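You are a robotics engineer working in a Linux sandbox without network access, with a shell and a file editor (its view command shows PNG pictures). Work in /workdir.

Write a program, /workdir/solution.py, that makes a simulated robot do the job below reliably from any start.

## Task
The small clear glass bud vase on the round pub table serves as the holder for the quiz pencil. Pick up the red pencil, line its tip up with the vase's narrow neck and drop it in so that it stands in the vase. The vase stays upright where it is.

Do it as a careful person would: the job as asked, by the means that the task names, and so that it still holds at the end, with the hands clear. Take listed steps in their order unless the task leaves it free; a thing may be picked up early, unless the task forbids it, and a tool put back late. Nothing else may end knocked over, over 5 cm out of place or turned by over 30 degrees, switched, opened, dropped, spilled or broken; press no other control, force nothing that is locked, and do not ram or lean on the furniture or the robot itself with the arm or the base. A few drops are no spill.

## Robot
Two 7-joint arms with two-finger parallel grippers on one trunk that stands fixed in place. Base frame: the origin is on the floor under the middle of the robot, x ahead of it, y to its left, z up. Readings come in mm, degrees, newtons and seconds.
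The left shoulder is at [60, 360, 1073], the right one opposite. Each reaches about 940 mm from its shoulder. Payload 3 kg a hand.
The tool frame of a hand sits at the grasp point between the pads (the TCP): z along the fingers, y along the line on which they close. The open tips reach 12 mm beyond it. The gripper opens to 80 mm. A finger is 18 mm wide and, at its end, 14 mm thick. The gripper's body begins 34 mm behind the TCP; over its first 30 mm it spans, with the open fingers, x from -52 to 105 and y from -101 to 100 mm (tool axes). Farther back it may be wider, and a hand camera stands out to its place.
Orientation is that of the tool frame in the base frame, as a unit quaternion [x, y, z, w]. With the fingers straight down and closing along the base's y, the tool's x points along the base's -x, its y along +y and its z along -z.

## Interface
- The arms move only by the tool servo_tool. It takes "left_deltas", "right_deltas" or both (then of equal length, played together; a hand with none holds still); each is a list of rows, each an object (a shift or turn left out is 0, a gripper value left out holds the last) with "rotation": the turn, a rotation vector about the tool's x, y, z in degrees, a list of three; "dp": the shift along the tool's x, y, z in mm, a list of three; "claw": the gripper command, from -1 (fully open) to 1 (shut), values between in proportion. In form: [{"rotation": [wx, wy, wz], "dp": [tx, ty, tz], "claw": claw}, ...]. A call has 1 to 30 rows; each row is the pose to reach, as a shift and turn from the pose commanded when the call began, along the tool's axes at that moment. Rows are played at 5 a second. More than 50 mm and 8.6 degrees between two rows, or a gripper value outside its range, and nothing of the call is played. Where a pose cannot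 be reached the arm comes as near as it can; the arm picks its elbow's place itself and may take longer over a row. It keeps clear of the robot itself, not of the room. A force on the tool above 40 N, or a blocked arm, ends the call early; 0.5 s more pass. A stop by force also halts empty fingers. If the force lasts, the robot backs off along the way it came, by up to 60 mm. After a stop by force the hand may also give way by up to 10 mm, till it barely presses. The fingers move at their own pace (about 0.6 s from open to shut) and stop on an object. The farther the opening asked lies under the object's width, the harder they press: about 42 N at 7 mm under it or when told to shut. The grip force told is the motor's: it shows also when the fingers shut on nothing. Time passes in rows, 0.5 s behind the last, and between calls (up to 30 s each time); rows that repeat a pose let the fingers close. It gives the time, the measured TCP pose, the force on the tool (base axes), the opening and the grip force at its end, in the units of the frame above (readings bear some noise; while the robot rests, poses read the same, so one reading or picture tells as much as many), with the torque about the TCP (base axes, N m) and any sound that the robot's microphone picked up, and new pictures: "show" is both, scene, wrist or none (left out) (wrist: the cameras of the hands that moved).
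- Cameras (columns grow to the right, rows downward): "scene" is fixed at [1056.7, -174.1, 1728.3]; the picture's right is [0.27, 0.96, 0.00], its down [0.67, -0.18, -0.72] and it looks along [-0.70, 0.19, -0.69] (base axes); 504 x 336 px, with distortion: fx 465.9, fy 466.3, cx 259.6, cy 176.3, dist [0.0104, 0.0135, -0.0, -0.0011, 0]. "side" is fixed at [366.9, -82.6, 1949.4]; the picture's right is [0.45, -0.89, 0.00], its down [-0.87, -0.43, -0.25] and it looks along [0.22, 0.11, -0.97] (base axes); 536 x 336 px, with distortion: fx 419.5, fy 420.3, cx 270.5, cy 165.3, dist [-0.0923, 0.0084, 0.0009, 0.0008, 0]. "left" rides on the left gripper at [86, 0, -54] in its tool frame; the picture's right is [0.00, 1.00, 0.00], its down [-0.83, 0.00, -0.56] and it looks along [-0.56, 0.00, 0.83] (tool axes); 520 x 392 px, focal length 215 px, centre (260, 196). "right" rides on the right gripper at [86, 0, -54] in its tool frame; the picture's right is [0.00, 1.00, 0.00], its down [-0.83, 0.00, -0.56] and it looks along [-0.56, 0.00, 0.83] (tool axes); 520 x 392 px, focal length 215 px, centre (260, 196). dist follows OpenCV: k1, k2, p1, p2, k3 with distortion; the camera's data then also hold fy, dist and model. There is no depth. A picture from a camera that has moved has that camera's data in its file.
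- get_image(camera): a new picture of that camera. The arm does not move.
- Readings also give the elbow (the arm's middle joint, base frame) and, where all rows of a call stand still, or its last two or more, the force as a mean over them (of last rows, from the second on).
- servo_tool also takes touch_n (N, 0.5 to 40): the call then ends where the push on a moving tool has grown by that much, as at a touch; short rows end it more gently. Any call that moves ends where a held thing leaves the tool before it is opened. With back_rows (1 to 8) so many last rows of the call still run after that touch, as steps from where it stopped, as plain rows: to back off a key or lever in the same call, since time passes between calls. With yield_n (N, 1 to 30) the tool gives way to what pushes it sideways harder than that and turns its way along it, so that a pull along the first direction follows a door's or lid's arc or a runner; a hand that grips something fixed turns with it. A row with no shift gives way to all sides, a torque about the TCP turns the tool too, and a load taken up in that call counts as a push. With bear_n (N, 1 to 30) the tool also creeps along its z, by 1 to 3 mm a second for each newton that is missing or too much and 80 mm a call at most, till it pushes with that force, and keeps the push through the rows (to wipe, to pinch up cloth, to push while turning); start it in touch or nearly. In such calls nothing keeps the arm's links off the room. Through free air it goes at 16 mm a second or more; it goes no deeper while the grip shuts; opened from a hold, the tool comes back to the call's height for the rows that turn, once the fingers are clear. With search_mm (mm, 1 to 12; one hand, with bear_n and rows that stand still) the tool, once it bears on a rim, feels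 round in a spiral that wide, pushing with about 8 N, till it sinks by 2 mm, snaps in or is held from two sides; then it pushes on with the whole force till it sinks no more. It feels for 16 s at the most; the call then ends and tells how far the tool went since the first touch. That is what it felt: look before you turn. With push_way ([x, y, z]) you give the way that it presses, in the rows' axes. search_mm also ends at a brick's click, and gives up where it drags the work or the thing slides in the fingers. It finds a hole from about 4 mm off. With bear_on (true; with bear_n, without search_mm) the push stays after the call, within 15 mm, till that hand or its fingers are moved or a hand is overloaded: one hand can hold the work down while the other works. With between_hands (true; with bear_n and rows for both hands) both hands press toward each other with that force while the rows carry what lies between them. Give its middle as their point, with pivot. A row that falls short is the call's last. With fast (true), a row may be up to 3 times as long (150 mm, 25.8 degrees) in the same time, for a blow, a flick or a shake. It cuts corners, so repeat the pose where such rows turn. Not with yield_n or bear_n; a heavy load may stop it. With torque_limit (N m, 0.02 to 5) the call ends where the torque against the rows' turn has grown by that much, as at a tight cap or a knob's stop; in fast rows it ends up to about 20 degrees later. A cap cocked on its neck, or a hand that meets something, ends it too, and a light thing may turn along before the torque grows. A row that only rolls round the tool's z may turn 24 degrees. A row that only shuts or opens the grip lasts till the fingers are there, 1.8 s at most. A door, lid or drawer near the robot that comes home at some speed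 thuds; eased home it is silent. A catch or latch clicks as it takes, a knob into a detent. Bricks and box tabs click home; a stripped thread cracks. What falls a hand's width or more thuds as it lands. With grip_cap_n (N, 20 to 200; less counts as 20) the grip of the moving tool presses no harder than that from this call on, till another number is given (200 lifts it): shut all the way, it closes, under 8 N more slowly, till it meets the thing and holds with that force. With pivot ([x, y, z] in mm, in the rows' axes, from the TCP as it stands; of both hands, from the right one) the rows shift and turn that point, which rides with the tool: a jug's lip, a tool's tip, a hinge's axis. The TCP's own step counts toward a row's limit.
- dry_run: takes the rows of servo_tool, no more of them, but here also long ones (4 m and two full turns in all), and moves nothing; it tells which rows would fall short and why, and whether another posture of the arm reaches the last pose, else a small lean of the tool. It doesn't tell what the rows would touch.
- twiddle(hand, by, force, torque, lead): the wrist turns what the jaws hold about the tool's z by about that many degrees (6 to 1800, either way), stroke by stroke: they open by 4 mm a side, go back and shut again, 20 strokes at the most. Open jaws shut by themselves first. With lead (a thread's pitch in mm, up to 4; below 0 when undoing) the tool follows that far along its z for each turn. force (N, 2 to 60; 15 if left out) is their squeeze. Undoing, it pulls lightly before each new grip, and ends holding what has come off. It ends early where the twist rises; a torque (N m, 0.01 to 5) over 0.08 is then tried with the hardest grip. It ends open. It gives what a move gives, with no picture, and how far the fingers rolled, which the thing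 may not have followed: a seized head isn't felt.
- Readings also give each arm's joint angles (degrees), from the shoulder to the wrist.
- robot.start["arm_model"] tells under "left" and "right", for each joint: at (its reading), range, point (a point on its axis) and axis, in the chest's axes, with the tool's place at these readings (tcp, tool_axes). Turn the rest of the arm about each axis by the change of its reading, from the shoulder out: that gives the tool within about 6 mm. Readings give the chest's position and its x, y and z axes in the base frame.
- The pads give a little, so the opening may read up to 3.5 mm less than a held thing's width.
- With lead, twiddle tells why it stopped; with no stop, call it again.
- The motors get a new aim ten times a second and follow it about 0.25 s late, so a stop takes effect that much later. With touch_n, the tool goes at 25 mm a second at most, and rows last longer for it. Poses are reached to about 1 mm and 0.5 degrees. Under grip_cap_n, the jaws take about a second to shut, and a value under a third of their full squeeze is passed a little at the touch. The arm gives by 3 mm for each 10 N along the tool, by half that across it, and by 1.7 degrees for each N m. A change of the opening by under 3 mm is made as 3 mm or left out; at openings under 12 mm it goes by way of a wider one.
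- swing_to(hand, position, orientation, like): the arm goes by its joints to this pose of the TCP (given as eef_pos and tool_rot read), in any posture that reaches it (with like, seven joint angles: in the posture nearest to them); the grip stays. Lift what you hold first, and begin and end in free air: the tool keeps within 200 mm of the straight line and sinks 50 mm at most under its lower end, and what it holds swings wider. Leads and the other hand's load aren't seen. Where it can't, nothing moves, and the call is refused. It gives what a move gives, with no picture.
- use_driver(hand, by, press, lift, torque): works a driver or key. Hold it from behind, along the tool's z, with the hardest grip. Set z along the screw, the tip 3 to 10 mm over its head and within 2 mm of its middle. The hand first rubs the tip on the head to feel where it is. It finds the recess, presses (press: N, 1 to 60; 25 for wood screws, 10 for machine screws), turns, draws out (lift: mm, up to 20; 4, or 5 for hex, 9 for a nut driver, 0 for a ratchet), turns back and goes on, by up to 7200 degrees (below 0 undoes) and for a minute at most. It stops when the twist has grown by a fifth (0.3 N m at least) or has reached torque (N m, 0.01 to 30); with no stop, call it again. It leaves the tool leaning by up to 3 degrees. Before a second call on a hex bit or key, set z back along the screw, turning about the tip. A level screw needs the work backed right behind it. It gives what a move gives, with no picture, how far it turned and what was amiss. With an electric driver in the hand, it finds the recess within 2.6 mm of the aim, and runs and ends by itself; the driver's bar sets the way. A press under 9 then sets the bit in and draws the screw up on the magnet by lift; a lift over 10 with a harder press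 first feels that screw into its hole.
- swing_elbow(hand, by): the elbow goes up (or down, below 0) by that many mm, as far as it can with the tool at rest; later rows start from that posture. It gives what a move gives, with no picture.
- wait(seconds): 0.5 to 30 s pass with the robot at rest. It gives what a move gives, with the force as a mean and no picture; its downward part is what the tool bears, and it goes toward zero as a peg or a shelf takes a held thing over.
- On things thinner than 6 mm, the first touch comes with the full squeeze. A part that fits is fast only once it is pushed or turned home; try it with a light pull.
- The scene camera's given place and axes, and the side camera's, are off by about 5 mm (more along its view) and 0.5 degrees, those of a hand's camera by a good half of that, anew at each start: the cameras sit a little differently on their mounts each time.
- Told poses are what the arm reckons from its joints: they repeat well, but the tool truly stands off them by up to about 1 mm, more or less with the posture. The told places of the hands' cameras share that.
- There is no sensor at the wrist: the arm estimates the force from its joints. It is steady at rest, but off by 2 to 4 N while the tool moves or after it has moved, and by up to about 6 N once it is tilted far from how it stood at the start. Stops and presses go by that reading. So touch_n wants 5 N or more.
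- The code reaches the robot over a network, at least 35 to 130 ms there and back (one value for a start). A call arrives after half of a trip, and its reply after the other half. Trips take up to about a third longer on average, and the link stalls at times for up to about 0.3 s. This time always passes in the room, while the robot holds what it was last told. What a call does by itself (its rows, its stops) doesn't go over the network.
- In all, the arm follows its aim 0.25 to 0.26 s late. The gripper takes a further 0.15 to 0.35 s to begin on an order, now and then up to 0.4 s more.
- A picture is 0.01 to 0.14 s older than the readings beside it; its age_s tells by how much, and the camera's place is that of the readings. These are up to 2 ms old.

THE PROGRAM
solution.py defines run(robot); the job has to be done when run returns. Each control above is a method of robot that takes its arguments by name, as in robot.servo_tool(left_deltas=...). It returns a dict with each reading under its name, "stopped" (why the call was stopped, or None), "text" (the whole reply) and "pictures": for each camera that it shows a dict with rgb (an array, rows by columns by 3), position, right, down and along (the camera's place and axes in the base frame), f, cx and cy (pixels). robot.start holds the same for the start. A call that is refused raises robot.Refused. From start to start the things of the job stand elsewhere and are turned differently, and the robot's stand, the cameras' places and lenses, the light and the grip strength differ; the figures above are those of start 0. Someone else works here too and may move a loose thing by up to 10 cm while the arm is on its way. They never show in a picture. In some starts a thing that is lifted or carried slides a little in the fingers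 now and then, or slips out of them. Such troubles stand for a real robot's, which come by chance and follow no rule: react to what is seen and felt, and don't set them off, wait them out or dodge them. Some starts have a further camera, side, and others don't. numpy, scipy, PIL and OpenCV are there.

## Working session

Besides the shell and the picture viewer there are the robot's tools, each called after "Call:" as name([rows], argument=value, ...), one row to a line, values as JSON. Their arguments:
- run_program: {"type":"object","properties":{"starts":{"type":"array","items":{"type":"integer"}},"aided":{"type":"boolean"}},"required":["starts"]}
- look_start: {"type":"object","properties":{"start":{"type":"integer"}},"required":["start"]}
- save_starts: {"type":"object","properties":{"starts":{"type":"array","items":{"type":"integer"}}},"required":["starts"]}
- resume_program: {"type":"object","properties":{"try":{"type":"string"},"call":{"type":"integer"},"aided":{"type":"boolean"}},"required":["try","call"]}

Start 0 reads:
time: 0.0
left_eef_pos: [523.6, 187.4, 1315.8]
left_tool_rot: [0.0, 1.0, 0.0, 0.0]
left_contact_force: [0.0, 0.0, 0.0]
left_torque: [0.0, 0.0, 0.0]
left_width: 79.9
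left_finger_force: 0.0
left_joint angles: [13.0, -8.6, 6.6, 92.1, 1.0, 96.5, 19.6]
left_elbow: [90.9, 343.0, 1397.9]
right_eef_pos: [573.6, -244.8, 1312.8]
right_tool_rot: [0.0, 1.0, 0.0, 0.0]
right_contact_force: [0.0, 0.0, 0.0]
right_torque: [0.0, 0.0, 0.0]
right_width: 79.9
right_finger_force: 0.1
right_joint angles: [6.6, -2.9, 5.8, 86.2, 0.3, 96.7, 12.4]
right_elbow: [125.0, -343.9, 1393.1]
chest position: [-0.0, 0.0, 1073.1]
chest axes: [[1.0, 0.0002, 0.0], [-0.0002, 1.0, 0.0], [0.0, 0.0, 1.0]]
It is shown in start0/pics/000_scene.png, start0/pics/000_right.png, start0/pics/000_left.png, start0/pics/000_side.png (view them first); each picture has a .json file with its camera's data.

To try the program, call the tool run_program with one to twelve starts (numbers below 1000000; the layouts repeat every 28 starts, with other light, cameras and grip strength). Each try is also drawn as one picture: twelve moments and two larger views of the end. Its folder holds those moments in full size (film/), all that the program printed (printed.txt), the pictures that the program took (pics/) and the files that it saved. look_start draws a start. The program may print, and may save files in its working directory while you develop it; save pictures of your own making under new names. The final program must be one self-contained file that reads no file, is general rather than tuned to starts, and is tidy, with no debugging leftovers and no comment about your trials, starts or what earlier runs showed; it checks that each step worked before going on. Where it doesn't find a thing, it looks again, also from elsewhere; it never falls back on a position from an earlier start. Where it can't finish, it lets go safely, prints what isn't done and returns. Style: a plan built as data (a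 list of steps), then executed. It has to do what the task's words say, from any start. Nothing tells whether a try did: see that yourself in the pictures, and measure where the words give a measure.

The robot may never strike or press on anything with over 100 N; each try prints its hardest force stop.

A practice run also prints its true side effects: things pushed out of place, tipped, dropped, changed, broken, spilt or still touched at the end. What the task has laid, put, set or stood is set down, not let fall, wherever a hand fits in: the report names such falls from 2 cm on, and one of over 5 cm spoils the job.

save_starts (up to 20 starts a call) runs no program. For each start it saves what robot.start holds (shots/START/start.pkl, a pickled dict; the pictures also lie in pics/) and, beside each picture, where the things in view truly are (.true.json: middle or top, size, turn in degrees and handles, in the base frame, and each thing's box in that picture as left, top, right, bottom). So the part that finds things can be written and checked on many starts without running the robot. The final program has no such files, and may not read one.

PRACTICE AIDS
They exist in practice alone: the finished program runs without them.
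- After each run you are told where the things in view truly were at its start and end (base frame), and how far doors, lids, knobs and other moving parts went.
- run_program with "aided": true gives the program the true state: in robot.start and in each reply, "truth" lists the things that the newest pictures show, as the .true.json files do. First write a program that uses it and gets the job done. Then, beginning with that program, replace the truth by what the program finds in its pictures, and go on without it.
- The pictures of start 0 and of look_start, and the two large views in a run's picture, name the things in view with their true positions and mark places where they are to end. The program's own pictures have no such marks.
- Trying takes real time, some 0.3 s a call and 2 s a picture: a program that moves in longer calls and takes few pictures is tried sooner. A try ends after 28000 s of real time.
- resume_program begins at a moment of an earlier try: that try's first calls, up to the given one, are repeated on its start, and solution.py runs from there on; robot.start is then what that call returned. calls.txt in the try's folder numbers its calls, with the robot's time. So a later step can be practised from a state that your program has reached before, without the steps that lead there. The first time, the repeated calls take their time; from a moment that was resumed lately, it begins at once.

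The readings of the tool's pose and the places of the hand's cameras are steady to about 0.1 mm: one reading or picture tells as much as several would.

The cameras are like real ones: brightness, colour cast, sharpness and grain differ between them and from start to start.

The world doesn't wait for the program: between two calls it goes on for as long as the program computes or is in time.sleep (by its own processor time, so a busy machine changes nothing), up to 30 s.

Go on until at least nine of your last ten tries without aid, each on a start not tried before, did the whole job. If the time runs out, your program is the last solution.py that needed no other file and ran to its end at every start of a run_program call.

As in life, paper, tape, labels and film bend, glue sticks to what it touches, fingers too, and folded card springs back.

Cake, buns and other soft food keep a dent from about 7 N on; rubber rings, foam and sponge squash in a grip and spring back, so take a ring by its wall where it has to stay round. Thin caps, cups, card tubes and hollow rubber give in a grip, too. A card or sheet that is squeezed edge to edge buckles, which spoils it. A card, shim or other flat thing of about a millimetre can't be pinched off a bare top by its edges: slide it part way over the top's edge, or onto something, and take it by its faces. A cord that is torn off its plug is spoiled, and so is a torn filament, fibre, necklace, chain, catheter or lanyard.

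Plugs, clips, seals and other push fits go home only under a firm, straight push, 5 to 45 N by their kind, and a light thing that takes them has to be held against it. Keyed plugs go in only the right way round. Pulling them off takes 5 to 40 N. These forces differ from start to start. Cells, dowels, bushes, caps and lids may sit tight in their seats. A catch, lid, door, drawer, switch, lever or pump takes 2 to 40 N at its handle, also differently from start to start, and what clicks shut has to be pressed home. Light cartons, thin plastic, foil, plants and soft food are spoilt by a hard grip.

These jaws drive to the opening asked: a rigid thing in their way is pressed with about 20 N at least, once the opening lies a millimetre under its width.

```bash
cd /workdir; ls -laR . | head -50; for f in start0/pics/*.json; do echo $f; cat $f; echo; done; python3 -c "import cv2, numpy, scipy; print(cv2.__version__, numpy.__version__, scipy.__version__)"; nproc; free -g
```

```text
.:
total 16
drwxr-xr-x  4 agent agent 4096 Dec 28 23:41 .
drwxr-xr-x 22 root  root  4096 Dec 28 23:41 ..
drwxr-xr-x  2 agent agent 4096 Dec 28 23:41 pics
drwxr-xr-x  3 agent agent 4096 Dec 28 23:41 start0

./pics:
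total 8
drwxr-xr-x 2 agent agent 4096 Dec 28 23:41 .
drwxr-xr-x 4 agent agent 4096 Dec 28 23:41 ..

./start0:
total 12
drwxr-xr-x 3 agent agent 4096 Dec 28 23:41 .
drwxr-xr-x 4 agent agent 4096 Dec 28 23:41 ..
drwxr-xr-x 2 agent agent 4096 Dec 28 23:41 pics

./start0/pics:
total 940
drwxr-xr-x 2 agent agent   4096 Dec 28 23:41 .
drwxr-xr-x 3 agent agent   4096 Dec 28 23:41 ..
-rw-r--r-- 1 agent agent    191 Jan  1  1970 000_left.json
-rw-r--r-- 1 agent agent 211142 Jan  1  1970 000_left.png
-rw-r--r-- 1 agent agent    194 Jan  1  1970 000_right.json
-rw-r--r-- 1 agent agent 233633 Jan  1  1970 000_right.png
-rw-r--r-- 1 agent agent    272 Jan  1  1970 000_scene.json
-rw-r--r-- 1 agent agent 230183 Jan  1  1970 000_scene.png
-rw-r--r-- 1 agent agent    274 Jan  1  1970 000_side.json
-rw-r--r-- 1 agent agent 251441 Jan  1  1970 000_side.png
start0/pics/000_left.json
{"position": [436.9, 187.4, 1369.3], "right": [-0.0011, 1.0, 0.0001], "down": [0.8272, 0.0009, 0.562], "along": [0.562, 0.0007, -0.8272], "f": 215.2, "cx": 260.0, "cy": 196.0, "age_s": 0.109}
start0/pics/000_right.json
{"position": [486.7, -244.8, 1366.3], "right": [-0.0007, 1.0, 0.0005], "down": [0.8267, 0.0003, 0.5626], "along": [0.5626, 0.0007, -0.8267], "f": 215.2, "cx": 260.0, "cy": 196.0, "age_s": 0.078}
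start0/pics/000_scene.json
{"position": [1056.7, -174.1, 1728.3], "right": [0.2659, 0.964, 0.0], "down": [0.6651, -0.1835, -0.7239], "along": [-0.6978, 0.1925, -0.6899], "f": 465.9, "cx": 259.6, "cy": 176.3, "fy": 466.3, "dist": [0.0104, 0.0135, -0.0, -0.0011, 0], "model": "radial", "age_s": 0.106}
start0/pics/000_side.json
{"position": [366.9, -82.6, 1949.4], "right": [0.4463, -0.8949, 0.0], "down": [-0.8663, -0.4321, -0.2505], "along": [0.2242, 0.1118, -0.9681], "f": 419.5, "cx": 270.5, "cy": 165.3, "fy": 420.3, "dist": [-0.0923, 0.0084, 0.0009, 0.0008, 0], "model": "radial", "age_s": 0.103}
4.12.0 2.3.5 1.16.1
2
               total        used        free      shared  buff/cache   available
Mem:               3           0           3           0           0           3
Swap:              0           0           0
```

View /workdir/start0/pics/000_scene.png

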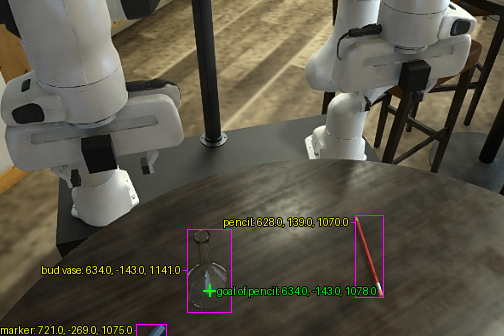

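View /workdir/start0/pics/000_right.png

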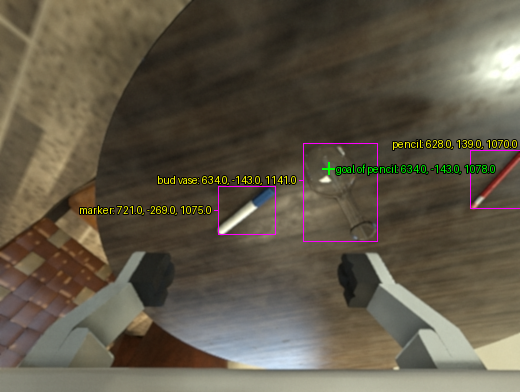

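View /workdir/start0/pics/000_left.png

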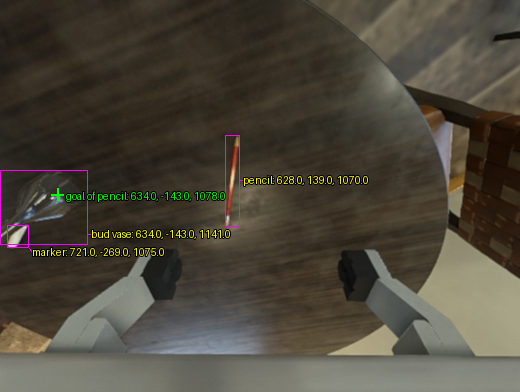

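View /workdir/start0/pics/000_side.png

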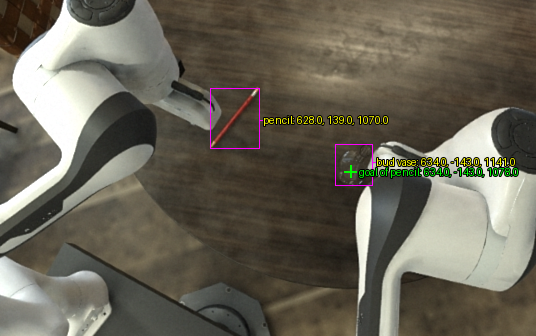

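Call:
save_starts(starts=[0,1,2,3,4,5,6,7,8,9,10,11,12,13,14,15,16,17,18,19])

```text
shots/0: start.pkl, pics/000_scene.true.json, pics/000_right.true.json, pics/000_left.true.json, pics/000_side.true.json
shots/1: start.pkl, pics/000_scene.true.json, pics/000_right.true.json, pics/000_left.true.json, pics/000_side.true.json
shots/2: start.pkl, pics/000_scene.true.json, pics/000_right.true.json, pics/000_left.true.json, pics/000_side.true.json
shots/3: start.pkl, pics/000_scene.true.json, pics/000_right.true.json, pics/000_left.true.json, pics/000_side.true.json
shots/4: start.pkl, pics/000_scene.true.json, pics/000_right.true.json, pics/000_left.true.json, pics/000_side.true.json
shots/5: start.pkl, pics/000_scene.true.json, pics/000_right.true.json, pics/000_left.true.json, pics/000_side.true.json
shots/6: start.pkl, pics/000_scene.true.json, pics/000_right.true.json, pics/000_left.true.json, pics/000_side.true.json
shots/7: start.pkl, pics/000_scene.true.json, pics/000_right.true.json, pics/000_left.true.json, pics/000_side.true.json
shots/8: start.pkl, pics/000_scene.true.json, pics/000_right.true.json, pics/000_left.true.json, pics/000_side.true.json
shots/9: start.pkl, pics/000_scene.true.json, pics/000_right.true.json, pics/000_left.true.json, pics/000_side.true.json
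shots/10: start.pkl, pics/000_scene.true.json, pics/000_right.true.json, pics/000_left.true.json, pics/000_side.true.json
shots/11: start.pkl, pics/000_scene.true.json, pics/000_right.true.json, pics/000_left.true.json, pics/000_side.true.json
shots/12: start.pkl, pics/000_scene.true.json, pics/000_right.true.json, pics/000_left.true.json, pics/000_side.true.json
shots/13: start.pkl, pics/000_scene.true.json, pics/000_right.true.json, pics/000_left.true.json, pics/000_side.true.json
shots/14: start.pkl, pics/000_scene.true.json, pics/000_right.true.json, pics/000_left.true.json, pics/000_side.true.json
shots/15: start.pkl, pics/000_scene.true.json, pics/000_right.true.json, pics/000_left.true.json, pics/000_side.true.json
shots/16: start.pkl, pics/000_scene.true.json, pics/000_right.true.json, pics/000_left.true.json, pics/000_side.true.json
shots/17: start.pkl, pics/000_scene.true.json, pics/000_right.true.json, pics/000_left.true.json, pics/000_side.true.json
shots/18: start.pkl, pics/000_scene.true.json, pics/000_right.true.json, pics/000_left.true.json, pics/000_side.true.json
shots/19: start.pkl, pics/000_scene.true.json, pics/000_right.true.json, pics/000_left.true.json, pics/000_side.true.json
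```

Call:
save_starts(starts=[20,21,22,23,24,25,26,27,28,29,30,31,32,33,34,35,36,37,38,39])

```text
shots/20: start.pkl, pics/000_scene.true.json, pics/000_right.true.json, pics/000_left.true.json, pics/000_side.true.json
shots/21: start.pkl, pics/000_scene.true.json, pics/000_right.true.json, pics/000_left.true.json, pics/000_side.true.json
shots/22: start.pkl, pics/000_scene.true.json, pics/000_right.true.json, pics/000_left.true.json, pics/000_side.true.json
shots/23: start.pkl, pics/000_scene.true.json, pics/000_right.true.json, pics/000_left.true.json, pics/000_side.true.json
shots/24: start.pkl, pics/000_scene.true.json, pics/000_right.true.json, pics/000_left.true.json, pics/000_side.true.json
shots/25: start.pkl, pics/000_scene.true.json, pics/000_right.true.json, pics/000_left.true.json, pics/000_side.true.json
shots/26: start.pkl, pics/000_scene.true.json, pics/000_right.true.json, pics/000_left.true.json, pics/000_side.true.json
shots/27: start.pkl, pics/000_scene.true.json, pics/000_right.true.json, pics/000_left.true.json, pics/000_side.true.json
shots/28: start.pkl, pics/000_scene.true.json, pics/000_right.true.json, pics/000_left.true.json, pics/000_side.true.json
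shots/29: start.pkl, pics/000_scene.true.json, pics/000_right.true.json, pics/000_left.true.json, pics/000_side.true.json
shots/30: start.pkl, pics/000_scene.true.json, pics/000_right.true.json, pics/000_left.true.json, pics/000_side.true.json
shots/31: start.pkl, pics/000_scene.true.json, pics/000_right.true.json, pics/000_left.true.json, pics/000_side.true.json
shots/32: start.pkl, pics/000_scene.true.json, pics/000_right.true.json, pics/000_left.true.json, pics/000_side.true.json
shots/33: start.pkl, pics/000_scene.true.json, pics/000_right.true.json, pics/000_left.true.json, pics/000_side.true.json
shots/34: start.pkl, pics/000_scene.true.json, pics/000_right.true.json, pics/000_left.true.json, pics/000_side.true.json
shots/35: start.pkl, pics/000_scene.true.json, pics/000_right.true.json, pics/000_left.true.json, pics/000_side.true.json
shots/36: start.pkl, pics/000_scene.true.json, pics/000_right.true.json, pics/000_left.true.json, pics/000_side.true.json
shots/37: start.pkl, pics/000_scene.true.json, pics/000_right.true.json, pics/000_left.true.json, pics/000_side.true.json
shots/38: start.pkl, pics/000_scene.true.json, pics/000_right.true.json, pics/000_left.true.json, pics/000_side.true.json
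shots/39: start.pkl, pics/000_scene.true.json, pics/000_right.true.json, pics/000_left.true.json, pics/000_side.true.json
```

```bash
cd /workdir; ls shots/0 shots/0/pics; cat shots/0/pics/000_scene.true.json; echo; python3 -c "
import pickle, numpy as np
s=pickle.load(open('shots/0/start.pkl','rb'))
for k,v in s.items():
    if k=='pictures':
        for c,p in v.items(): print(c,{a:(b if a!='rgb' else b.shape) for a,b in p.items()})
    else: print(k,':',v)
"
python3 - <<'E'
import json,glob,pickle
for i in range(40):
    s=pickle.load(open(f'/workdir/shots/{i}/start.pkl','rb'))
    d={}
    for f in glob.glob(f'/workdir/shots/{i}/pics/*.true.json'):
        t=json.load(open(f))
        for o in (t if isinstance(t,list) else t.get('things',[])):
            d[o.get('name')]={k:v for k,v in o.items() if k not in('name','box')}
    print(i,s['left_eef_pos'],s['right_eef_pos'],s['chest position'],list(s['pictures']))
    for k,v in d.items(): print('    ',k,v)
E
```

```text
shots/0:
pics
start.pkl

shots/0/pics:
000_left.json
000_left.png
000_left.true.json
000_right.json
000_right.png
000_right.true.json
000_scene.json
000_scene.png
000_scene.true.json
000_side.json
000_side.png
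000_side.true.json
{"time_s": 0.0, "things": [{"name": "pencil", "centre": [628.0, 139.0, 1070.0], "size": [172.0, 8.0, 8.0], "yaw": 170.0, "tilt": 0, "foot_top_z": [1066.0, 1074.0], "box": [355, 215, 383, 297]}, {"name": "bud vase", "top": [634.0, -143.0, 1078.0], "size": [47.0, 47.0], "yaw": 96.0}, {"name": "bud vase", "centre": [634.0, -143.0, 1141.0], "size": [69.0, 69.0, 150.0], "yaw": 96.0, "tilt": 0, "foot_top_z": [1066.0, 1216.0], "box": [187, 229, 231, 312]}, {"name": "marker", "centre": [721.0, -269.0, 1075.0], "size": [15.0, 130.0, 17.0], "yaw": -135.0, "tilt": 1, "foot_top_z": [1065.0, 1084.0], "box": [136, 324, 166, 353]}]}
stopped : None
text : time: 0.0
left_eef_pos: [523.6, 187.4, 1315.8]
left_tool_rot: [0.0, 1.0, 0.0, 0.0]
left_contact_force: [0.0, 0.0, 0.0]
left_torque: [0.0, 0.0, 0.0]
left_width: 79.9
left_finger_force: 0.0
left_joint angles: [13.0, -8.6, 6.6, 92.1, 1.0, 96.5, 19.6]
left_elbow: [90.9, 343.0, 1397.9]
right_eef_pos: [573.6, -244.8, 1312.8]
right_tool_rot: [0.0, 1.0, 0.0, 0.0]
right_contact_force: [0.0, 0.0, 0.0]
right_torque: [0.0, 0.0, 0.0]
right_width: 79.9
right_finger_force: 0.1
right_joint angles: [6.6, -2.9, 5.8, 86.2, 0.3, 96.7, 12.4]
right_elbow: [125.0, -343.9, 1393.1]
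chest position: [-0.0, 0.0, 1073.1]
chest axes: [[1.0, 0.0002, 0.0], [-0.0002, 1.0, 0.0], [0.0, 0.0, 1.0]]
time : 0.0
left_eef_pos : [523.6, 187.4, 1315.8]
left_tool_rot : [0.0, 1.0, 0.0, 0.0]
left_contact_force : [0.0, 0.0, 0.0]
left_torque : [0.0, 0.0, 0.0]
left_width : 79.9
left_finger_force : 0.0
left_joint angles : [13.0, -8.6, 6.6, 92.1, 1.0, 96.5, 19.6]
left_elbow : [90.9, 343.0, 1397.9]
right_eef_pos : [573.6, -244.8, 1312.8]
right_tool_rot : [0.0, 1.0, 0.0, 0.0]
right_contact_force : [0.0, 0.0, 0.0]
right_torque : [0.0, 0.0, 0.0]
right_width : 79.9
right_finger_force : 0.1
right_joint angles : [6.6, -2.9, 5.8, 86.2, 0.3, 96.7, 12.4]
right_elbow : [125.0, -343.9, 1393.1]
chest position : [-0.0, 0.0, 1073.1]
chest axes : [[1.0, 0.0002, 0.0], [-0.0002, 1.0, 0.0], [0.0, 0.0, 1.0]]
scene {'position': array([1056.7, -174.1, 1728.3]), 'right': array([0.2659, 0.964 , 0.    ]), 'down': array([ 0.6651, -0.1835, -0.7239]), 'along': array([-0.6978,  0.1925, -0.6899]), 'f': 465.9, 'cx': 259.6, 'cy': 176.3, 'fy': 466.3, 'dist': array([ 0.0104,  0.0135, -0.    , -0.0011,  0.    ]), 'model': 'radial', 'age_s': 0.106, 'rgb': (336, 504, 3)}
right {'position': array([ 486.7, -244.8, 1366.3]), 'right': array([-7.e-04,  1.e+00,  5.e-04]), 'down': array([8.267e-01, 3.000e-04, 5.626e-01]), 'along': array([ 5.626e-01,  7.000e-04, -8.267e-01]), 'f': 215.2, 'cx': 260.0, 'cy': 196.0, 'age_s': 0.078, 'rgb': (392, 520, 3)}
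left {'position': array([ 436.9,  187.4, 1369.3]), 'right': array([-1.1e-03,  1.0e+00,  1.0e-04]), 'down': array([0.8272, 0.0009, 0.562 ]), 'along': array([ 5.620e-01,  7.000e-04, -8.272e-01]), 'f': 215.2, 'cx': 260.0, 'cy': 196.0, 'age_s': 0.109, 'rgb': (392, 520, 3)}
side {'position': array([ 366.9,  -82.6, 1949.4]), 'right': array([ 0.4463, -0.8949,  0.    ]), 'down': array([-0.8663, -0.4321, -0.2505]), 'along': array([ 0.2242,  0.1118, -0.9681]), 'f': 419.5, 'cx': 270.5, 'cy': 165.3, 'fy': 420.3, 'dist': array([-0.0923,  0.0084,  0.0009,  0.0008,  0.    ]), 'model': 'radial', 'age_s': 0.103, 'rgb': (336, 536, 3)}
arm_model : {'left': {'at': [12.95, -8.61, 6.62, 92.12, 1.0, 96.46, 19.62], 'range': [[-164.0, 164.0], [-99.0, 99.0], [-164.0, 164.0], [6.0, 174.0], [-164.0, 164.0], [-33.0, 179.0], [-209.0, 119.0]], 'point': [[60.0, 360.0, 0.0], [60.0, 360.0, 0.0], [13.9, 370.6, 312.4], [90.7, 343.2, 324.7], [441.0, 216.8, 449.7], [441.0, 216.8, 449.7], [523.8, 187.3, 342.7]], 'axis': [[0.0, 0.0, -1.0], [0.2241, 0.9746, 0.0], [0.1459, -0.0336, -0.9887], [0.3338, 0.9425, 0.0173], [-0.936, 0.3335, -0.1121], [0.3357, 0.942, -0.0001], [0.0003, -0.0001, 1.0]], 'slides': [False, False, False, False, False, False, False], 'tcp': [523.8, 187.3, 242.7], 'tool_axes': [[-1.0, -0.0001, 0.0003], [-0.0001, 1.0, 0.0001], [-0.0003, 0.0001, -1.0]]}, 'right': {'at': [6.59, -2.9, 5.79, 86.15, 0.32, 96.7, 12.44], 'range': [[-164.0, 164.0], [-99.0, 99.0], [-164.0, 164.0], [6.0, 174.0], [-164.0, 164.0], [-33.0, 179.0], [-209.0, 119.0]], 'point': [[60.0, -360.0, 0.0], [60.0, -360.0, 0.0], [44.1, -361.8, 315.6], [124.6, -344.2, 319.7], [487.5, -263.9, 446.7], [487.5, -263.9, 446.7], [573.5, -244.9, 339.7]], 'axis': [[0.0, 0.0, 1.0], [-0.1147, 0.9934, 0.0], [-0.0502, -0.0058, 0.9987], [-0.2142, 0.9768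, -0.0051], [0.9699, 0.2133, 0.1172], [-0.2149, 0.9766, 0.0004], [0.0004, 0.0005, -1.0]], 'slides': [False, False, False, False, False, False, False], 'tcp': [573.6, -244.9, 239.7], 'tool_axes': [[-1.0, 0.0005, -0.0004], [0.0005, 1.0, 0.0005], [0.0004, 0.0005, -1.0]]}}
0 [523.6, 187.4, 1315.8] [573.6, -244.8, 1312.8] [-0.0, 0.0, 1073.1] ['scene', 'right', 'left', 'side']
     pencil {'centre': [628.0, 139.0, 1070.0], 'size': [172.0, 8.0, 8.0], 'yaw': 170.0, 'tilt': 0, 'foot_top_z': [1066.0, 1074.0]}
     bud vase {'centre': [634.0, -143.0, 1141.0], 'size': [69.0, 69.0, 150.0], 'yaw': 96.0, 'tilt': 0, 'foot_top_z': [1066.0, 1216.0]}
     marker {'centre': [721.0, -269.0, 1075.0], 'size': [15.0, 130.0, 17.0], 'yaw': -135.0, 'tilt': 1, 'foot_top_z': [1065.0, 1084.0]}
1 [482.7, 243.7, 1368.9] [464.0, -141.9, 1361.1] [0.1, -0.1, 1073.0] ['scene', 'right', 'left', 'side']
     pencil {'centre': [584.0, -49.0, 1070.0], 'size': [172.0, 8.0, 8.0], 'yaw': 162.0, 'tilt': 0, 'foot_top_z': [1066.0, 1074.0]}
     bud vase {'centre': [782.0, 76.0, 1141.0], 'size': [69.0, 69.0, 150.0], 'yaw': -97.0, 'tilt': 0, 'foot_top_z': [1066.0, 1216.0]}
     marker {'centre': [792.0, -198.0, 1075.0], 'size': [15.0, 130.0, 17.0], 'yaw': -135.0, 'tilt': 1, 'foot_top_z': [1065.0, 1084.0]}
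2 [462.5, 146.7, 1344.5] [454.3, -170.0, 1300.8] [0.2, 0.0, 1073.0] ['scene', 'right', 'left', 'side']
     pencil {'centre': [696.0, -64.0, 1070.0], 'size': [172.0, 8.0, 8.0], 'yaw': -59.0, 'tilt': 0, 'foot_top_z': [1066.0, 1074.0]}
     bud vase {'centre': [547.0, -6.0, 1141.0], 'size': [69.0, 69.0, 150.0], 'yaw': 63.0, 'tilt': 0, 'foot_top_z': [1066.0, 1216.0]}
3 [514.7, 183.3, 1313.6] [458.8, -157.2, 1356.7] [-0.0, 0.1, 1072.9] ['scene', 'right', 'left', 'side']
     pencil {'centre': [539.0, 47.0, 1070.0], 'size': [172.0, 8.0, 8.0], 'yaw': 87.0, 'tilt': 0, 'foot_top_z': [1066.0, 1074.0]}
     bud vase {'centre': [718.0, -52.0, 1141.0], 'size': [69.0, 69.0, 150.0], 'yaw': -32.0, 'tilt': 0, 'foot_top_z': [1066.0, 1216.0]}
     marker {'centre': [792.0, -269.0, 1075.0], 'size': [15.0, 130.0, 17.0], 'yaw': -135.0, 'tilt': 1, 'foot_top_z': [1065.0, 1084.0]}
4 [441.3, 201.5, 1341.3] [452.3, -260.7, 1368.1] [-0.0, -0.1, 1073.1] ['scene', 'right', 'left', 'side']
     pencil {'centre': [644.0, -47.0, 1070.0], 'size': [172.0, 8.0, 8.0], 'yaw': -101.0, 'tilt': 0, 'foot_top_z': [1066.0, 1074.0]}
     bud vase {'top': [816.0, -6.0, 1078.0], 'size': [47.0, 47.0], 'yaw': 71.0}
5 [448.2, 277.3, 1308.6] [500.4, -135.2, 1334.4] [0.0, 0.1, 1072.9] ['scene', 'right', 'left', 'side']
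     pencil {'centre': [662.0, 185.0, 1070.0], 'size': [172.0, 8.0, 8.0], 'yaw': 123.0, 'tilt': 0, 'foot_top_z': [1066.0, 1074.0]}
     bud vase {'centre': [635.0, 84.0, 1141.0], 'size': [69.0, 69.0, 150.0], 'yaw': 69.0, 'tilt': 0, 'foot_top_z': [1066.0, 1216.0]}
     marker {'centre': [757.0, -304.0, 1075.0], 'size': [15.0, 130.0, 17.0], 'yaw': -135.0, 'tilt': 1, 'foot_top_z': [1065.0, 1084.0]}
6 [466.7, 132.4, 1356.2] [594.0, -342.1, 1312.1] [0.1, -0.0, 1073.0] ['scene', 'right', 'left', 'side']
     pencil {'centre': [823.0, 43.0, 1070.0], 'size': [172.0, 8.0, 8.0], 'yaw': 121.0, 'tilt': 0, 'foot_top_z': [1066.0, 1074.0]}
     bud vase {'centre': [858.0, -112.0, 1141.0], 'size': [69.0, 69.0, 150.0], 'yaw': -64.0, 'tilt': 0, 'foot_top_z': [1066.0, 1216.0]}
     marker {'centre': [827.0, -304.0, 1075.0], 'size': [15.0, 130.0, 17.0], 'yaw': -135.0, 'tilt': 1, 'foot_top_z': [1065.0, 1084.0]}
7 [474.0, 276.9, 1323.5] [555.9, -161.8, 1306.3] [0.0, -0.1, 1072.9] ['scene', 'right', 'left', 'side']
     pencil {'centre': [527.0, 43.0, 1070.0], 'size': [172.0, 8.0, 8.0], 'yaw': -18.0, 'tilt': 0, 'foot_top_z': [1066.0, 1074.0]}
     bud vase {'centre': [798.0, 21.0, 1141.0], 'size': [69.0, 69.0, 150.0], 'yaw': -158.0, 'tilt': 0, 'foot_top_z': [1066.0, 1216.0]}
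     marker {'centre': [757.0, -304.0, 1075.0], 'size': [15.0, 130.0, 17.0], 'yaw': -135.0, 'tilt': 1, 'foot_top_z': [1065.0, 1084.0]}
8 [559.9, 180.9, 1317.7] [495.9, -278.7, 1321.7] [-0.1, -0.2, 1072.9] ['scene', 'right', 'left', 'side']
     pencil {'centre': [619.0, -95.0, 1070.0], 'size': [172.0, 8.0, 8.0], 'yaw': -136.0, 'tilt': 0, 'foot_top_z': [1066.0, 1074.0]}
     bud vase {'centre': [571.0, -45.0, 1141.0], 'size': [69.0, 69.0, 150.0], 'yaw': 173.0, 'tilt': 0, 'foot_top_z': [1066.0, 1216.0]}
     marker {'centre': [827.0, -304.0, 1075.0], 'size': [15.0, 130.0, 17.0], 'yaw': -135.0, 'tilt': 1, 'foot_top_z': [1065.0, 1084.0]}
9 [594.1, 349.9, 1332.0] [528.9, -173.7, 1324.1] [0.1, 0.0, 1073.1] ['scene', 'right', 'left', 'side']
     pencil {'centre': [627.0, 216.0, 1070.0], 'size': [172.0, 8.0, 8.0], 'yaw': 30.0, 'tilt': 0, 'foot_top_z': [1066.0, 1074.0]}
     bud vase {'centre': [806.0, -68.0, 1141.0], 'size': [69.0, 69.0, 150.0], 'yaw': 27.0, 'tilt': 0, 'foot_top_z': [1066.0, 1216.0]}
     marker {'centre': [757.0, -233.0, 1075.0], 'size': [15.0, 130.0, 17.0], 'yaw': -135.0, 'tilt': 1, 'foot_top_z': [1065.0, 1084.0]}
10 [536.5, 268.7, 1318.5] [438.4, -208.6, 1388.1] [-0.0, 0.1, 1072.9] ['scene', 'right', 'left', 'side']
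     pencil {'centre': [747.0, 103.0, 1070.0], 'size': [172.0, 8.0, 8.0], 'yaw': -92.0, 'tilt': 0, 'foot_top_z': [1066.0, 1074.0]}
     bud vase {'top': [856.0, -35.0, 1078.0], 'size': [47.0, 47.0], 'yaw': 102.0}
11 [531.3, 334.4, 1309.5] [476.8, -84.8, 1334.1] [0.1, 0.1, 1072.9] ['scene', 'right', 'left', 'side']
     pencil {'centre': [582.0, 204.0, 1070.0], 'size': [172.0, 8.0, 8.0], 'yaw': -62.0, 'tilt': 0, 'foot_top_z': [1066.0, 1074.0]}
     bud vase {'centre': [569.0, 57.0, 1141.0], 'size': [69.0, 69.0, 150.0], 'yaw': -63.0, 'tilt': 0, 'foot_top_z': [1066.0, 1216.0]}
     marker {'centre': [757.0, -233.0, 1075.0], 'size': [15.0, 130.0, 17.0], 'yaw': -135.0, 'tilt': 1, 'foot_top_z': [1065.0, 1084.0]}
12 [460.7, 151.6, 1381.2] [561.3, -236.8, 1349.1] [-0.0, -0.0, 1072.9] ['scene', 'right', 'left', 'side']
     pencil {'centre': [390.0, 136.0, 1070.0], 'size': [172.0, 8.0, 8.0], 'yaw': -67.0, 'tilt': 0, 'foot_top_z': [1066.0, 1074.0]}
     bud vase {'centre': [636.0, -135.0, 1141.0], 'size': [69.0, 69.0, 150.0], 'yaw': -111.0, 'tilt': 0, 'foot_top_z': [1066.0, 1216.0]}
     marker {'centre': [580.0, -198.0, 1075.0], 'size': [15.0, 130.0, 17.0], 'yaw': -135.0, 'tilt': 1, 'foot_top_z': [1065.0, 1084.0]}
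13 [503.3, 232.2, 1372.9] [520.8, -227.5, 1330.0] [0.0, 0.0, 1072.9] ['scene', 'right', 'left', 'side']
     pencil {'centre': [663.0, 35.0, 1070.0], 'size': [172.0, 8.0, 8.0], 'yaw': 51.0, 'tilt': 0, 'foot_top_z': [1066.0, 1074.0]}
     bud vase {'centre': [676.0, -95.0, 1141.0], 'size': [69.0, 69.0, 150.0], 'yaw': 84.0, 'tilt': 0, 'foot_top_z': [1066.0, 1216.0]}
     marker {'centre': [792.0, -198.0, 1075.0], 'size': [15.0, 130.0, 17.0], 'yaw': -135.0, 'tilt': 1, 'foot_top_z': [1065.0, 1084.0]}
14 [405.9, 63.0, 1396.6] [405.0, -267.6, 1374.8] [-0.2, 0.0, 1073.1] ['scene', 'right', 'left', 'side']
     pencil {'centre': [489.0, -61.0, 1070.0], 'size': [172.0, 8.0, 8.0], 'yaw': 37.0, 'tilt': 0, 'foot_top_z': [1066.0, 1074.0]}
     bud vase {'centre': [675.0, -121.0, 1141.0], 'size': [69.0, 69.0, 150.0], 'yaw': 153.0, 'tilt': 0, 'foot_top_z': [1066.0, 1216.0]}
15 [468.1, 128.4, 1386.1] [544.8, -331.4, 1358.2] [-0.0, 0.0, 1073.0] ['scene', 'right', 'left', 'side']
     pencil {'centre': [645.0, -41.0, 1070.0], 'size': [172.0, 8.0, 8.0], 'yaw': 29.0, 'tilt': 0, 'foot_top_z': [1066.0, 1074.0]}
     bud vase {'top': [824.0, -86.0, 1078.0], 'size': [47.0, 47.0], 'yaw': 111.0}
     marker {'centre': [792.0, -269.0, 1075.0], 'size': [15.0, 130.0, 17.0], 'yaw': -135.0, 'tilt': 1, 'foot_top_z': [1065.0, 1084.0]}
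16 [517.5, 386.3, 1343.1] [574.7, -160.5, 1311.3] [0.0, 0.2, 1073.0] ['scene', 'right', 'left', 'side']
     pencil {'centre': [615.0, 167.0, 1070.0], 'size': [172.0, 8.0, 8.0], 'yaw': 98.0, 'tilt': 0, 'foot_top_z': [1066.0, 1074.0]}
     bud vase {'centre': [861.0, 105.0, 1141.0], 'size': [69.0, 69.0, 150.0], 'yaw': 20.0, 'tilt': 0, 'foot_top_z': [1066.0, 1216.0]}
     marker {'centre': [827.0, -233.0, 1075.0], 'size': [15.0, 130.0, 17.0], 'yaw': -135.0, 'tilt': 1, 'foot_top_z': [1065.0, 1084.0]}
17 [491.5, 201.5, 1388.9] [491.3, -305.3, 1319.5] [-0.0, -0.1, 1073.1] ['scene', 'right', 'left', 'side']
     pencil {'centre': [723.0, 13.0, 1070.0], 'size': [172.0, 8.0, 8.0], 'yaw': 151.0, 'tilt': 0, 'foot_top_z': [1066.0, 1074.0]}
     bud vase {'centre': [663.0, -110.0, 1141.0], 'size': [69.0, 69.0, 150.0], 'yaw': -6.0, 'tilt': 0, 'foot_top_z': [1066.0, 1216.0]}
     marker {'centre': [827.0, -304.0, 1075.0], 'size': [15.0, 130.0, 17.0], 'yaw': -135.0, 'tilt': 1, 'foot_top_z': [1065.0, 1084.0]}
18 [473.1, 106.6, 1313.4] [471.0, -211.1, 1394.8] [0.1, -0.1, 1073.0] ['scene', 'right', 'left', 'side']
     pencil {'centre': [738.0, -33.0, 1070.0], 'size': [172.0, 8.0, 8.0], 'yaw': 129.0, 'tilt': 0, 'foot_top_z': [1066.0, 1074.0]}
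     bud vase {'centre': [673.0, -110.0, 1141.0], 'size': [69.0, 69.0, 150.0], 'yaw': -69.0, 'tilt': 0, 'foot_top_z': [1066.0, 1216.0]}
19 [559.4, 194.3, 1331.3] [472.0, -261.5, 1291.4] [0.0, 0.0, 1073.1] ['scene', 'right', 'left', 'side']
     pencil {'centre': [594.0, -10.0, 1070.0], 'size': [172.0, 8.0, 8.0], 'yaw': -67.0, 'tilt': 0, 'foot_top_z': [1066.0, 1074.0]}
     bud vase {'centre': [798.0, -81.0, 1141.0], 'size': [69.0, 69.0, 150.0], 'yaw': 6.0, 'tilt': 0, 'foot_top_z': [1066.0, 1216.0]}
     marker {'centre': [827.0, -233.0, 1075.0], 'size': [15.0, 130.0, 17.0], 'yaw': -135.0, 'tilt': 1, 'foot_top_z': [1065.0, 1084.0]}
20 [512.6, 258.0, 1314.9] [587.7, -185.0, 1296.7] [0.1, 0.0, 1073.0] ['scene', 'right', 'left', 'side']
     pencil {'centre': [545.0, 152.0, 1070.0], 'size': [172.0, 8.0, 8.0], 'yaw': 140.0, 'tilt': 0, 'foot_top_z': [1066.0, 1074.0]}
     bud vase {'centre': [674.0, -25.0, 1141.0], 'size': [69.0, 69.0, 150.0], 'yaw': 130.0, 'tilt': 0, 'foot_top_z': [1066.0, 1216.0]}
     marker {'centre': [757.0, -233.0, 1075.0], 'size': [15.0, 130.0, 17.0], 'yaw': -135.0, 'tilt': 1, 'foot_top_z': [1065.0, 1084.0]}
21 [454.9, 167.9, 1366.2] [461.5, -312.6, 1334.2] [-0.0, -0.2, 1072.9] ['scene', 'right', 'left', 'side']
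     pencil {'centre': [648.0, -140.0, 1070.0], 'size': [172.0, 8.0, 8.0], 'yaw': 16.0, 'tilt': 0, 'foot_top_z': [1066.0, 1074.0]}
     bud vase {'top': [790.0, -57.0, 1078.0], 'size': [47.0, 47.0], 'yaw': -60.0}
     marker {'centre': [792.0, -339.0, 1075.0], 'size': [15.0, 130.0, 17.0], 'yaw': -135.0, 'tilt': 1, 'foot_top_z': [1065.0, 1084.0]}
22 [407.8, 54.8, 1369.6] [445.3, -362.9, 1308.4] [-0.0, -0.2, 1073.1] ['scene', 'right', 'left', 'side']
     pencil {'centre': [513.0, -125.0, 1070.0], 'size': [172.0, 8.0, 8.0], 'yaw': -34.0, 'tilt': 0, 'foot_top_z': [1066.0, 1074.0]}
     bud vase {'top': [848.0, -177.0, 1078.0], 'size': [47.0, 47.0], 'yaw': 167.0}
     marker {'centre': [792.0, -339.0, 1075.0], 'size': [15.0, 130.0, 17.0], 'yaw': -135.0, 'tilt': 1, 'foot_top_z': [1065.0, 1084.0]}
23 [512.3, 352.1, 1326.7] [457.3, -163.5, 1313.1] [0.0, 0.1, 1073.0] ['scene', 'right', 'left', 'side']
     pencil {'centre': [671.0, 135.0, 1070.0], 'size': [172.0, 8.0, 8.0], 'yaw': 30.0, 'tilt': 0, 'foot_top_z': [1066.0, 1074.0]}
     bud vase {'centre': [572.0, 28.0, 1141.0], 'size': [69.0, 69.0, 150.0], 'yaw': 129.0, 'tilt': 0, 'foot_top_z': [1066.0, 1216.0]}
     marker {'centre': [792.0, -269.0, 1075.0], 'size': [15.0, 130.0, 17.0], 'yaw': -135.0, 'tilt': 1, 'foot_top_z': [1065.0, 1084.0]}
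24 [491.6, 269.1, 1398.1] [522.3, -134.9, 1337.2] [-0.0, -0.0, 1072.9] ['scene', 'right', 'left', 'side']
     pencil {'centre': [621.0, 116.0, 1070.0], 'size': [172.0, 8.0, 8.0], 'yaw': -103.0, 'tilt': 0, 'foot_top_z': [1066.0, 1074.0]}
     bud vase {'centre': [689.0, -15.0, 1141.0], 'size': [69.0, 69.0, 150.0], 'yaw': -142.0, 'tilt': 0, 'foot_top_z': [1066.0, 1216.0]}
     marker {'centre': [792.0, -269.0, 1075.0], 'size': [15.0, 130.0, 17.0], 'yaw': -135.0, 'tilt': 1, 'foot_top_z': [1065.0, 1084.0]}
25 [614.8, 322.0, 1310.0] [467.6, -128.6, 1348.7] [0.2, -0.0, 1073.0] ['scene', 'right', 'left', 'side']
     pencil {'centre': [612.0, 178.0, 1070.0], 'size': [172.0, 8.0, 8.0], 'yaw': 109.0, 'tilt': 0, 'foot_top_z': [1066.0, 1074.0]}
     bud vase {'centre': [816.0, -88.0, 1141.0], 'size': [69.0, 69.0, 150.0], 'yaw': -78.0, 'tilt': 0, 'foot_top_z': [1066.0, 1216.0]}
     marker {'centre': [721.0, -269.0, 1075.0], 'size': [15.0, 130.0, 17.0], 'yaw': -135.0, 'tilt': 1, 'foot_top_z': [1065.0, 1084.0]}
26 [398.2, 100.1, 1389.0] [440.0, -205.0, 1377.5] [-0.1, 0.0, 1073.2] ['scene', 'right', 'left', 'side']
     pencil {'centre': [556.0, 87.0, 1070.0], 'size': [172.0, 8.0, 8.0], 'yaw': 38.0, 'tilt': 0, 'foot_top_z': [1066.0, 1074.0]}
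     bud vase {'centre': [651.0, -211.0, 1141.0], 'size': [69.0, 69.0, 150.0], 'yaw': -126.0, 'tilt': 0, 'foot_top_z': [1066.0, 1216.0]}
     marker {'centre': [757.0, -304.0, 1075.0], 'size': [15.0, 130.0, 17.0], 'yaw': -135.0, 'tilt': 1, 'foot_top_z': [1065.0, 1084.0]}
27 [504.5, 148.0, 1314.8] [437.3, -274.4, 1373.2] [-0.0, -0.0, 1073.1] ['scene', 'right', 'left', 'side']
     pencil {'centre': [816.0, 21.0, 1070.0], 'size': [172.0, 8.0, 8.0], 'yaw': 28.0, 'tilt': 0, 'foot_top_z': [1066.0, 1074.0]}
     bud vase {'centre': [674.0, -141.0, 1141.0], 'size': [69.0, 69.0, 150.0], 'yaw': 110.0, 'tilt': 0, 'foot_top_z': [1066.0, 1216.0]}
     marker {'centre': [757.0, -304.0, 1075.0], 'size': [15.0, 130.0, 17.0], 'yaw': -135.0, 'tilt': 1, 'foot_top_z': [1065.0, 1084.0]}
28 [428.9, 227.1, 1345.4] [438.5, -208.0, 1367.5] [-0.1, -0.2, 1072.9] ['scene', 'right', 'left', 'side']
     pencil {'centre': [628.0, 139.0, 1070.0], 'size': [172.0, 8.0, 8.0], 'yaw': 170.0, 'tilt': 0, 'foot_top_z': [1066.0, 1074.0]}
     bud vase {'centre': [634.0, -143.0, 1141.0], 'size': [69.0, 69.0, 150.0], 'yaw': 96.0, 'tilt': 0, 'foot_top_z': [1066.0, 1216.0]}
     marker {'centre': [721.0, -269.0, 1075.0], 'size': [15.0, 130.0, 17.0], 'yaw': -135.0, 'tilt': 1, 'foot_top_z': [1065.0, 1084.0]}
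29 [540.6, 205.8, 1335.8] [460.7, -150.6, 1297.2] [-0.0, -0.0, 1073.1] ['scene', 'right', 'left', 'side']
     pencil {'centre': [584.0, -49.0, 1070.0], 'size': [172.0, 8.0, 8.0], 'yaw': 162.0, 'tilt': 0, 'foot_top_z': [1066.0, 1074.0]}
     bud vase {'centre': [782.0, 76.0, 1141.0], 'size': [69.0, 69.0, 150.0], 'yaw': -97.0, 'tilt': 0, 'foot_top_z': [1066.0, 1216.0]}
     marker {'centre': [792.0, -198.0, 1075.0], 'size': [15.0, 130.0, 17.0], 'yaw': -135.0, 'tilt': 1, 'foot_top_z': [1065.0, 1084.0]}
30 [611.0, 241.2, 1301.2] [517.6, -239.1, 1321.8] [-0.0, 0.2, 1073.1] ['scene', 'right', 'left', 'side']
     pencil {'centre': [696.0, -64.0, 1070.0], 'size': [172.0, 8.0, 8.0], 'yaw': -59.0, 'tilt': 0, 'foot_top_z': [1066.0, 1074.0]}
     bud vase {'centre': [547.0, -6.0, 1141.0], 'size': [69.0, 69.0, 150.0], 'yaw': 63.0, 'tilt': 0, 'foot_top_z': [1066.0, 1216.0]}
     marker {'centre': [863.0, -269.0, 1075.0], 'size': [15.0, 130.0, 17.0], 'yaw': -135.0, 'tilt': 1, 'foot_top_z': [1065.0, 1084.0]}
31 [496.3, 201.2, 1293.6] [451.8, -176.5, 1376.2] [-0.1, 0.0, 1073.1] ['scene', 'right', 'left', 'side']
     pencil {'centre': [539.0, 47.0, 1070.0], 'size': [172.0, 8.0, 8.0], 'yaw': 87.0, 'tilt': 0, 'foot_top_z': [1066.0, 1074.0]}
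     bud vase {'centre': [718.0, -52.0, 1141.0], 'size': [69.0, 69.0, 150.0], 'yaw': -32.0, 'tilt': 0, 'foot_top_z': [1066.0, 1216.0]}
32 [549.2, 244.6, 1361.2] [420.7, -242.6, 1351.5] [0.1, 0.1, 1072.8] ['scene', 'right', 'left', 'side']
     pencil {'centre': [644.0, -47.0, 1070.0], 'size': [172.0, 8.0, 8.0], 'yaw': -101.0, 'tilt': 0, 'foot_top_z': [1066.0, 1074.0]}
     bud vase {'centre': [816.0, -6.0, 1141.0], 'size': [69.0, 69.0, 150.0], 'yaw': 71.0, 'tilt': 0, 'foot_top_z': [1066.0, 1216.0]}
33 [584.5, 341.9, 1325.8] [471.1, -115.5, 1364.6] [-0.1, -0.2, 1073.0] ['scene', 'right', 'left', 'side']
     pencil {'centre': [662.0, 185.0, 1070.0], 'size': [172.0, 8.0, 8.0], 'yaw': 123.0, 'tilt': 0, 'foot_top_z': [1066.0, 1074.0]}
     bud vase {'centre': [635.0, 83.0, 1141.0], 'size': [69.0, 69.0, 150.0], 'yaw': 69.0, 'tilt': 0, 'foot_top_z': [1066.0, 1216.0]}
     marker {'centre': [757.0, -304.0, 1075.0], 'size': [15.0, 130.0, 17.0], 'yaw': -135.0, 'tilt': 1, 'foot_top_z': [1065.0, 1084.0]}
34 [564.2, 214.3, 1308.8] [450.9, -179.9, 1307.7] [-0.1, 0.0, 1072.8] ['scene', 'right', 'left', 'side']
     pencil {'centre': [823.0, 42.0, 1070.0], 'size': [172.0, 8.0, 8.0], 'yaw': 121.0, 'tilt': 0, 'foot_top_z': [1066.0, 1074.0]}
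     bud vase {'top': [858.0, -112.0, 1078.0], 'size': [47.0, 47.0], 'yaw': -64.0}
35 [500.6, 297.8, 1341.0] [448.3, -183.2, 1382.4] [-0.1, 0.0, 1072.8] ['scene', 'right', 'left', 'side']
     pencil {'centre': [528.0, 42.0, 1070.0], 'size': [172.0, 8.0, 8.0], 'yaw': -18.0, 'tilt': 0, 'foot_top_z': [1066.0, 1074.0]}
     bud vase {'top': [798.0, 21.0, 1078.0], 'size': [47.0, 47.0], 'yaw': -158.0}
36 [467.3, 131.0, 1389.3] [459.9, -246.0, 1308.3] [-0.1, 0.1, 1072.9] ['scene', 'right', 'left', 'side']
     pencil {'centre': [619.0, -95.0, 1070.0], 'size': [172.0, 8.0, 8.0], 'yaw': -136.0, 'tilt': 0, 'foot_top_z': [1066.0, 1074.0]}
     bud vase {'centre': [571.0, -44.0, 1141.0], 'size': [69.0, 69.0, 150.0], 'yaw': 173.0, 'tilt': 0, 'foot_top_z': [1066.0, 1216.0]}
     marker {'centre': [827.0, -304.0, 1075.0], 'size': [15.0, 130.0, 17.0], 'yaw': -135.0, 'tilt': 1, 'foot_top_z': [1065.0, 1084.0]}
37 [444.3, 194.5, 1314.7] [397.8, -104.2, 1394.1] [0.0, -0.0, 1072.9] ['scene', 'right', 'left', 'side']
     pencil {'centre': [627.0, 216.0, 1070.0], 'size': [172.0, 8.0, 8.0], 'yaw': 31.0, 'tilt': 0, 'foot_top_z': [1066.0, 1074.0]}
     bud vase {'top': [806.0, -68.0, 1078.0], 'size': [47.0, 47.0], 'yaw': 27.0}
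38 [576.8, 343.9, 1317.1] [539.1, -225.3, 1344.6] [0.1, -0.2, 1072.9] ['scene', 'right', 'left', 'side']
     pencil {'centre': [747.0, 103.0, 1070.0], 'size': [172.0, 8.0, 8.0], 'yaw': -92.0, 'tilt': 0, 'foot_top_z': [1066.0, 1074.0]}
     bud vase {'centre': [856.0, -34.0, 1141.0], 'size': [69.0, 69.0, 150.0], 'yaw': 102.0, 'tilt': 0, 'foot_top_z': [1066.0, 1216.0]}
     marker {'centre': [827.0, -304.0, 1075.0], 'size': [15.0, 130.0, 17.0], 'yaw': -135.0, 'tilt': 1, 'foot_top_z': [1065.0, 1084.0]}
39 [499.3, 356.0, 1363.6] [470.5, -120.7, 1361.0] [0.2, -0.2, 1073.0] ['scene', 'right', 'left', 'side']
     pencil {'centre': [582.0, 204.0, 1070.0], 'size': [172.0, 8.0, 8.0], 'yaw': -62.0, 'tilt': 0, 'foot_top_z': [1066.0, 1074.0]}
     bud vase {'centre': [569.0, 57.0, 1141.0], 'size': [69.0, 69.0, 150.0], 'yaw': -63.0, 'tilt': 0, 'foot_top_z': [1066.0, 1216.0]}
     marker {'centre': [757.0, -233.0, 1075.0], 'size': [15.0, 130.0, 17.0], 'yaw': -135.0, 'tilt': 1, 'foot_top_z': [1065.0, 1084.0]}
```

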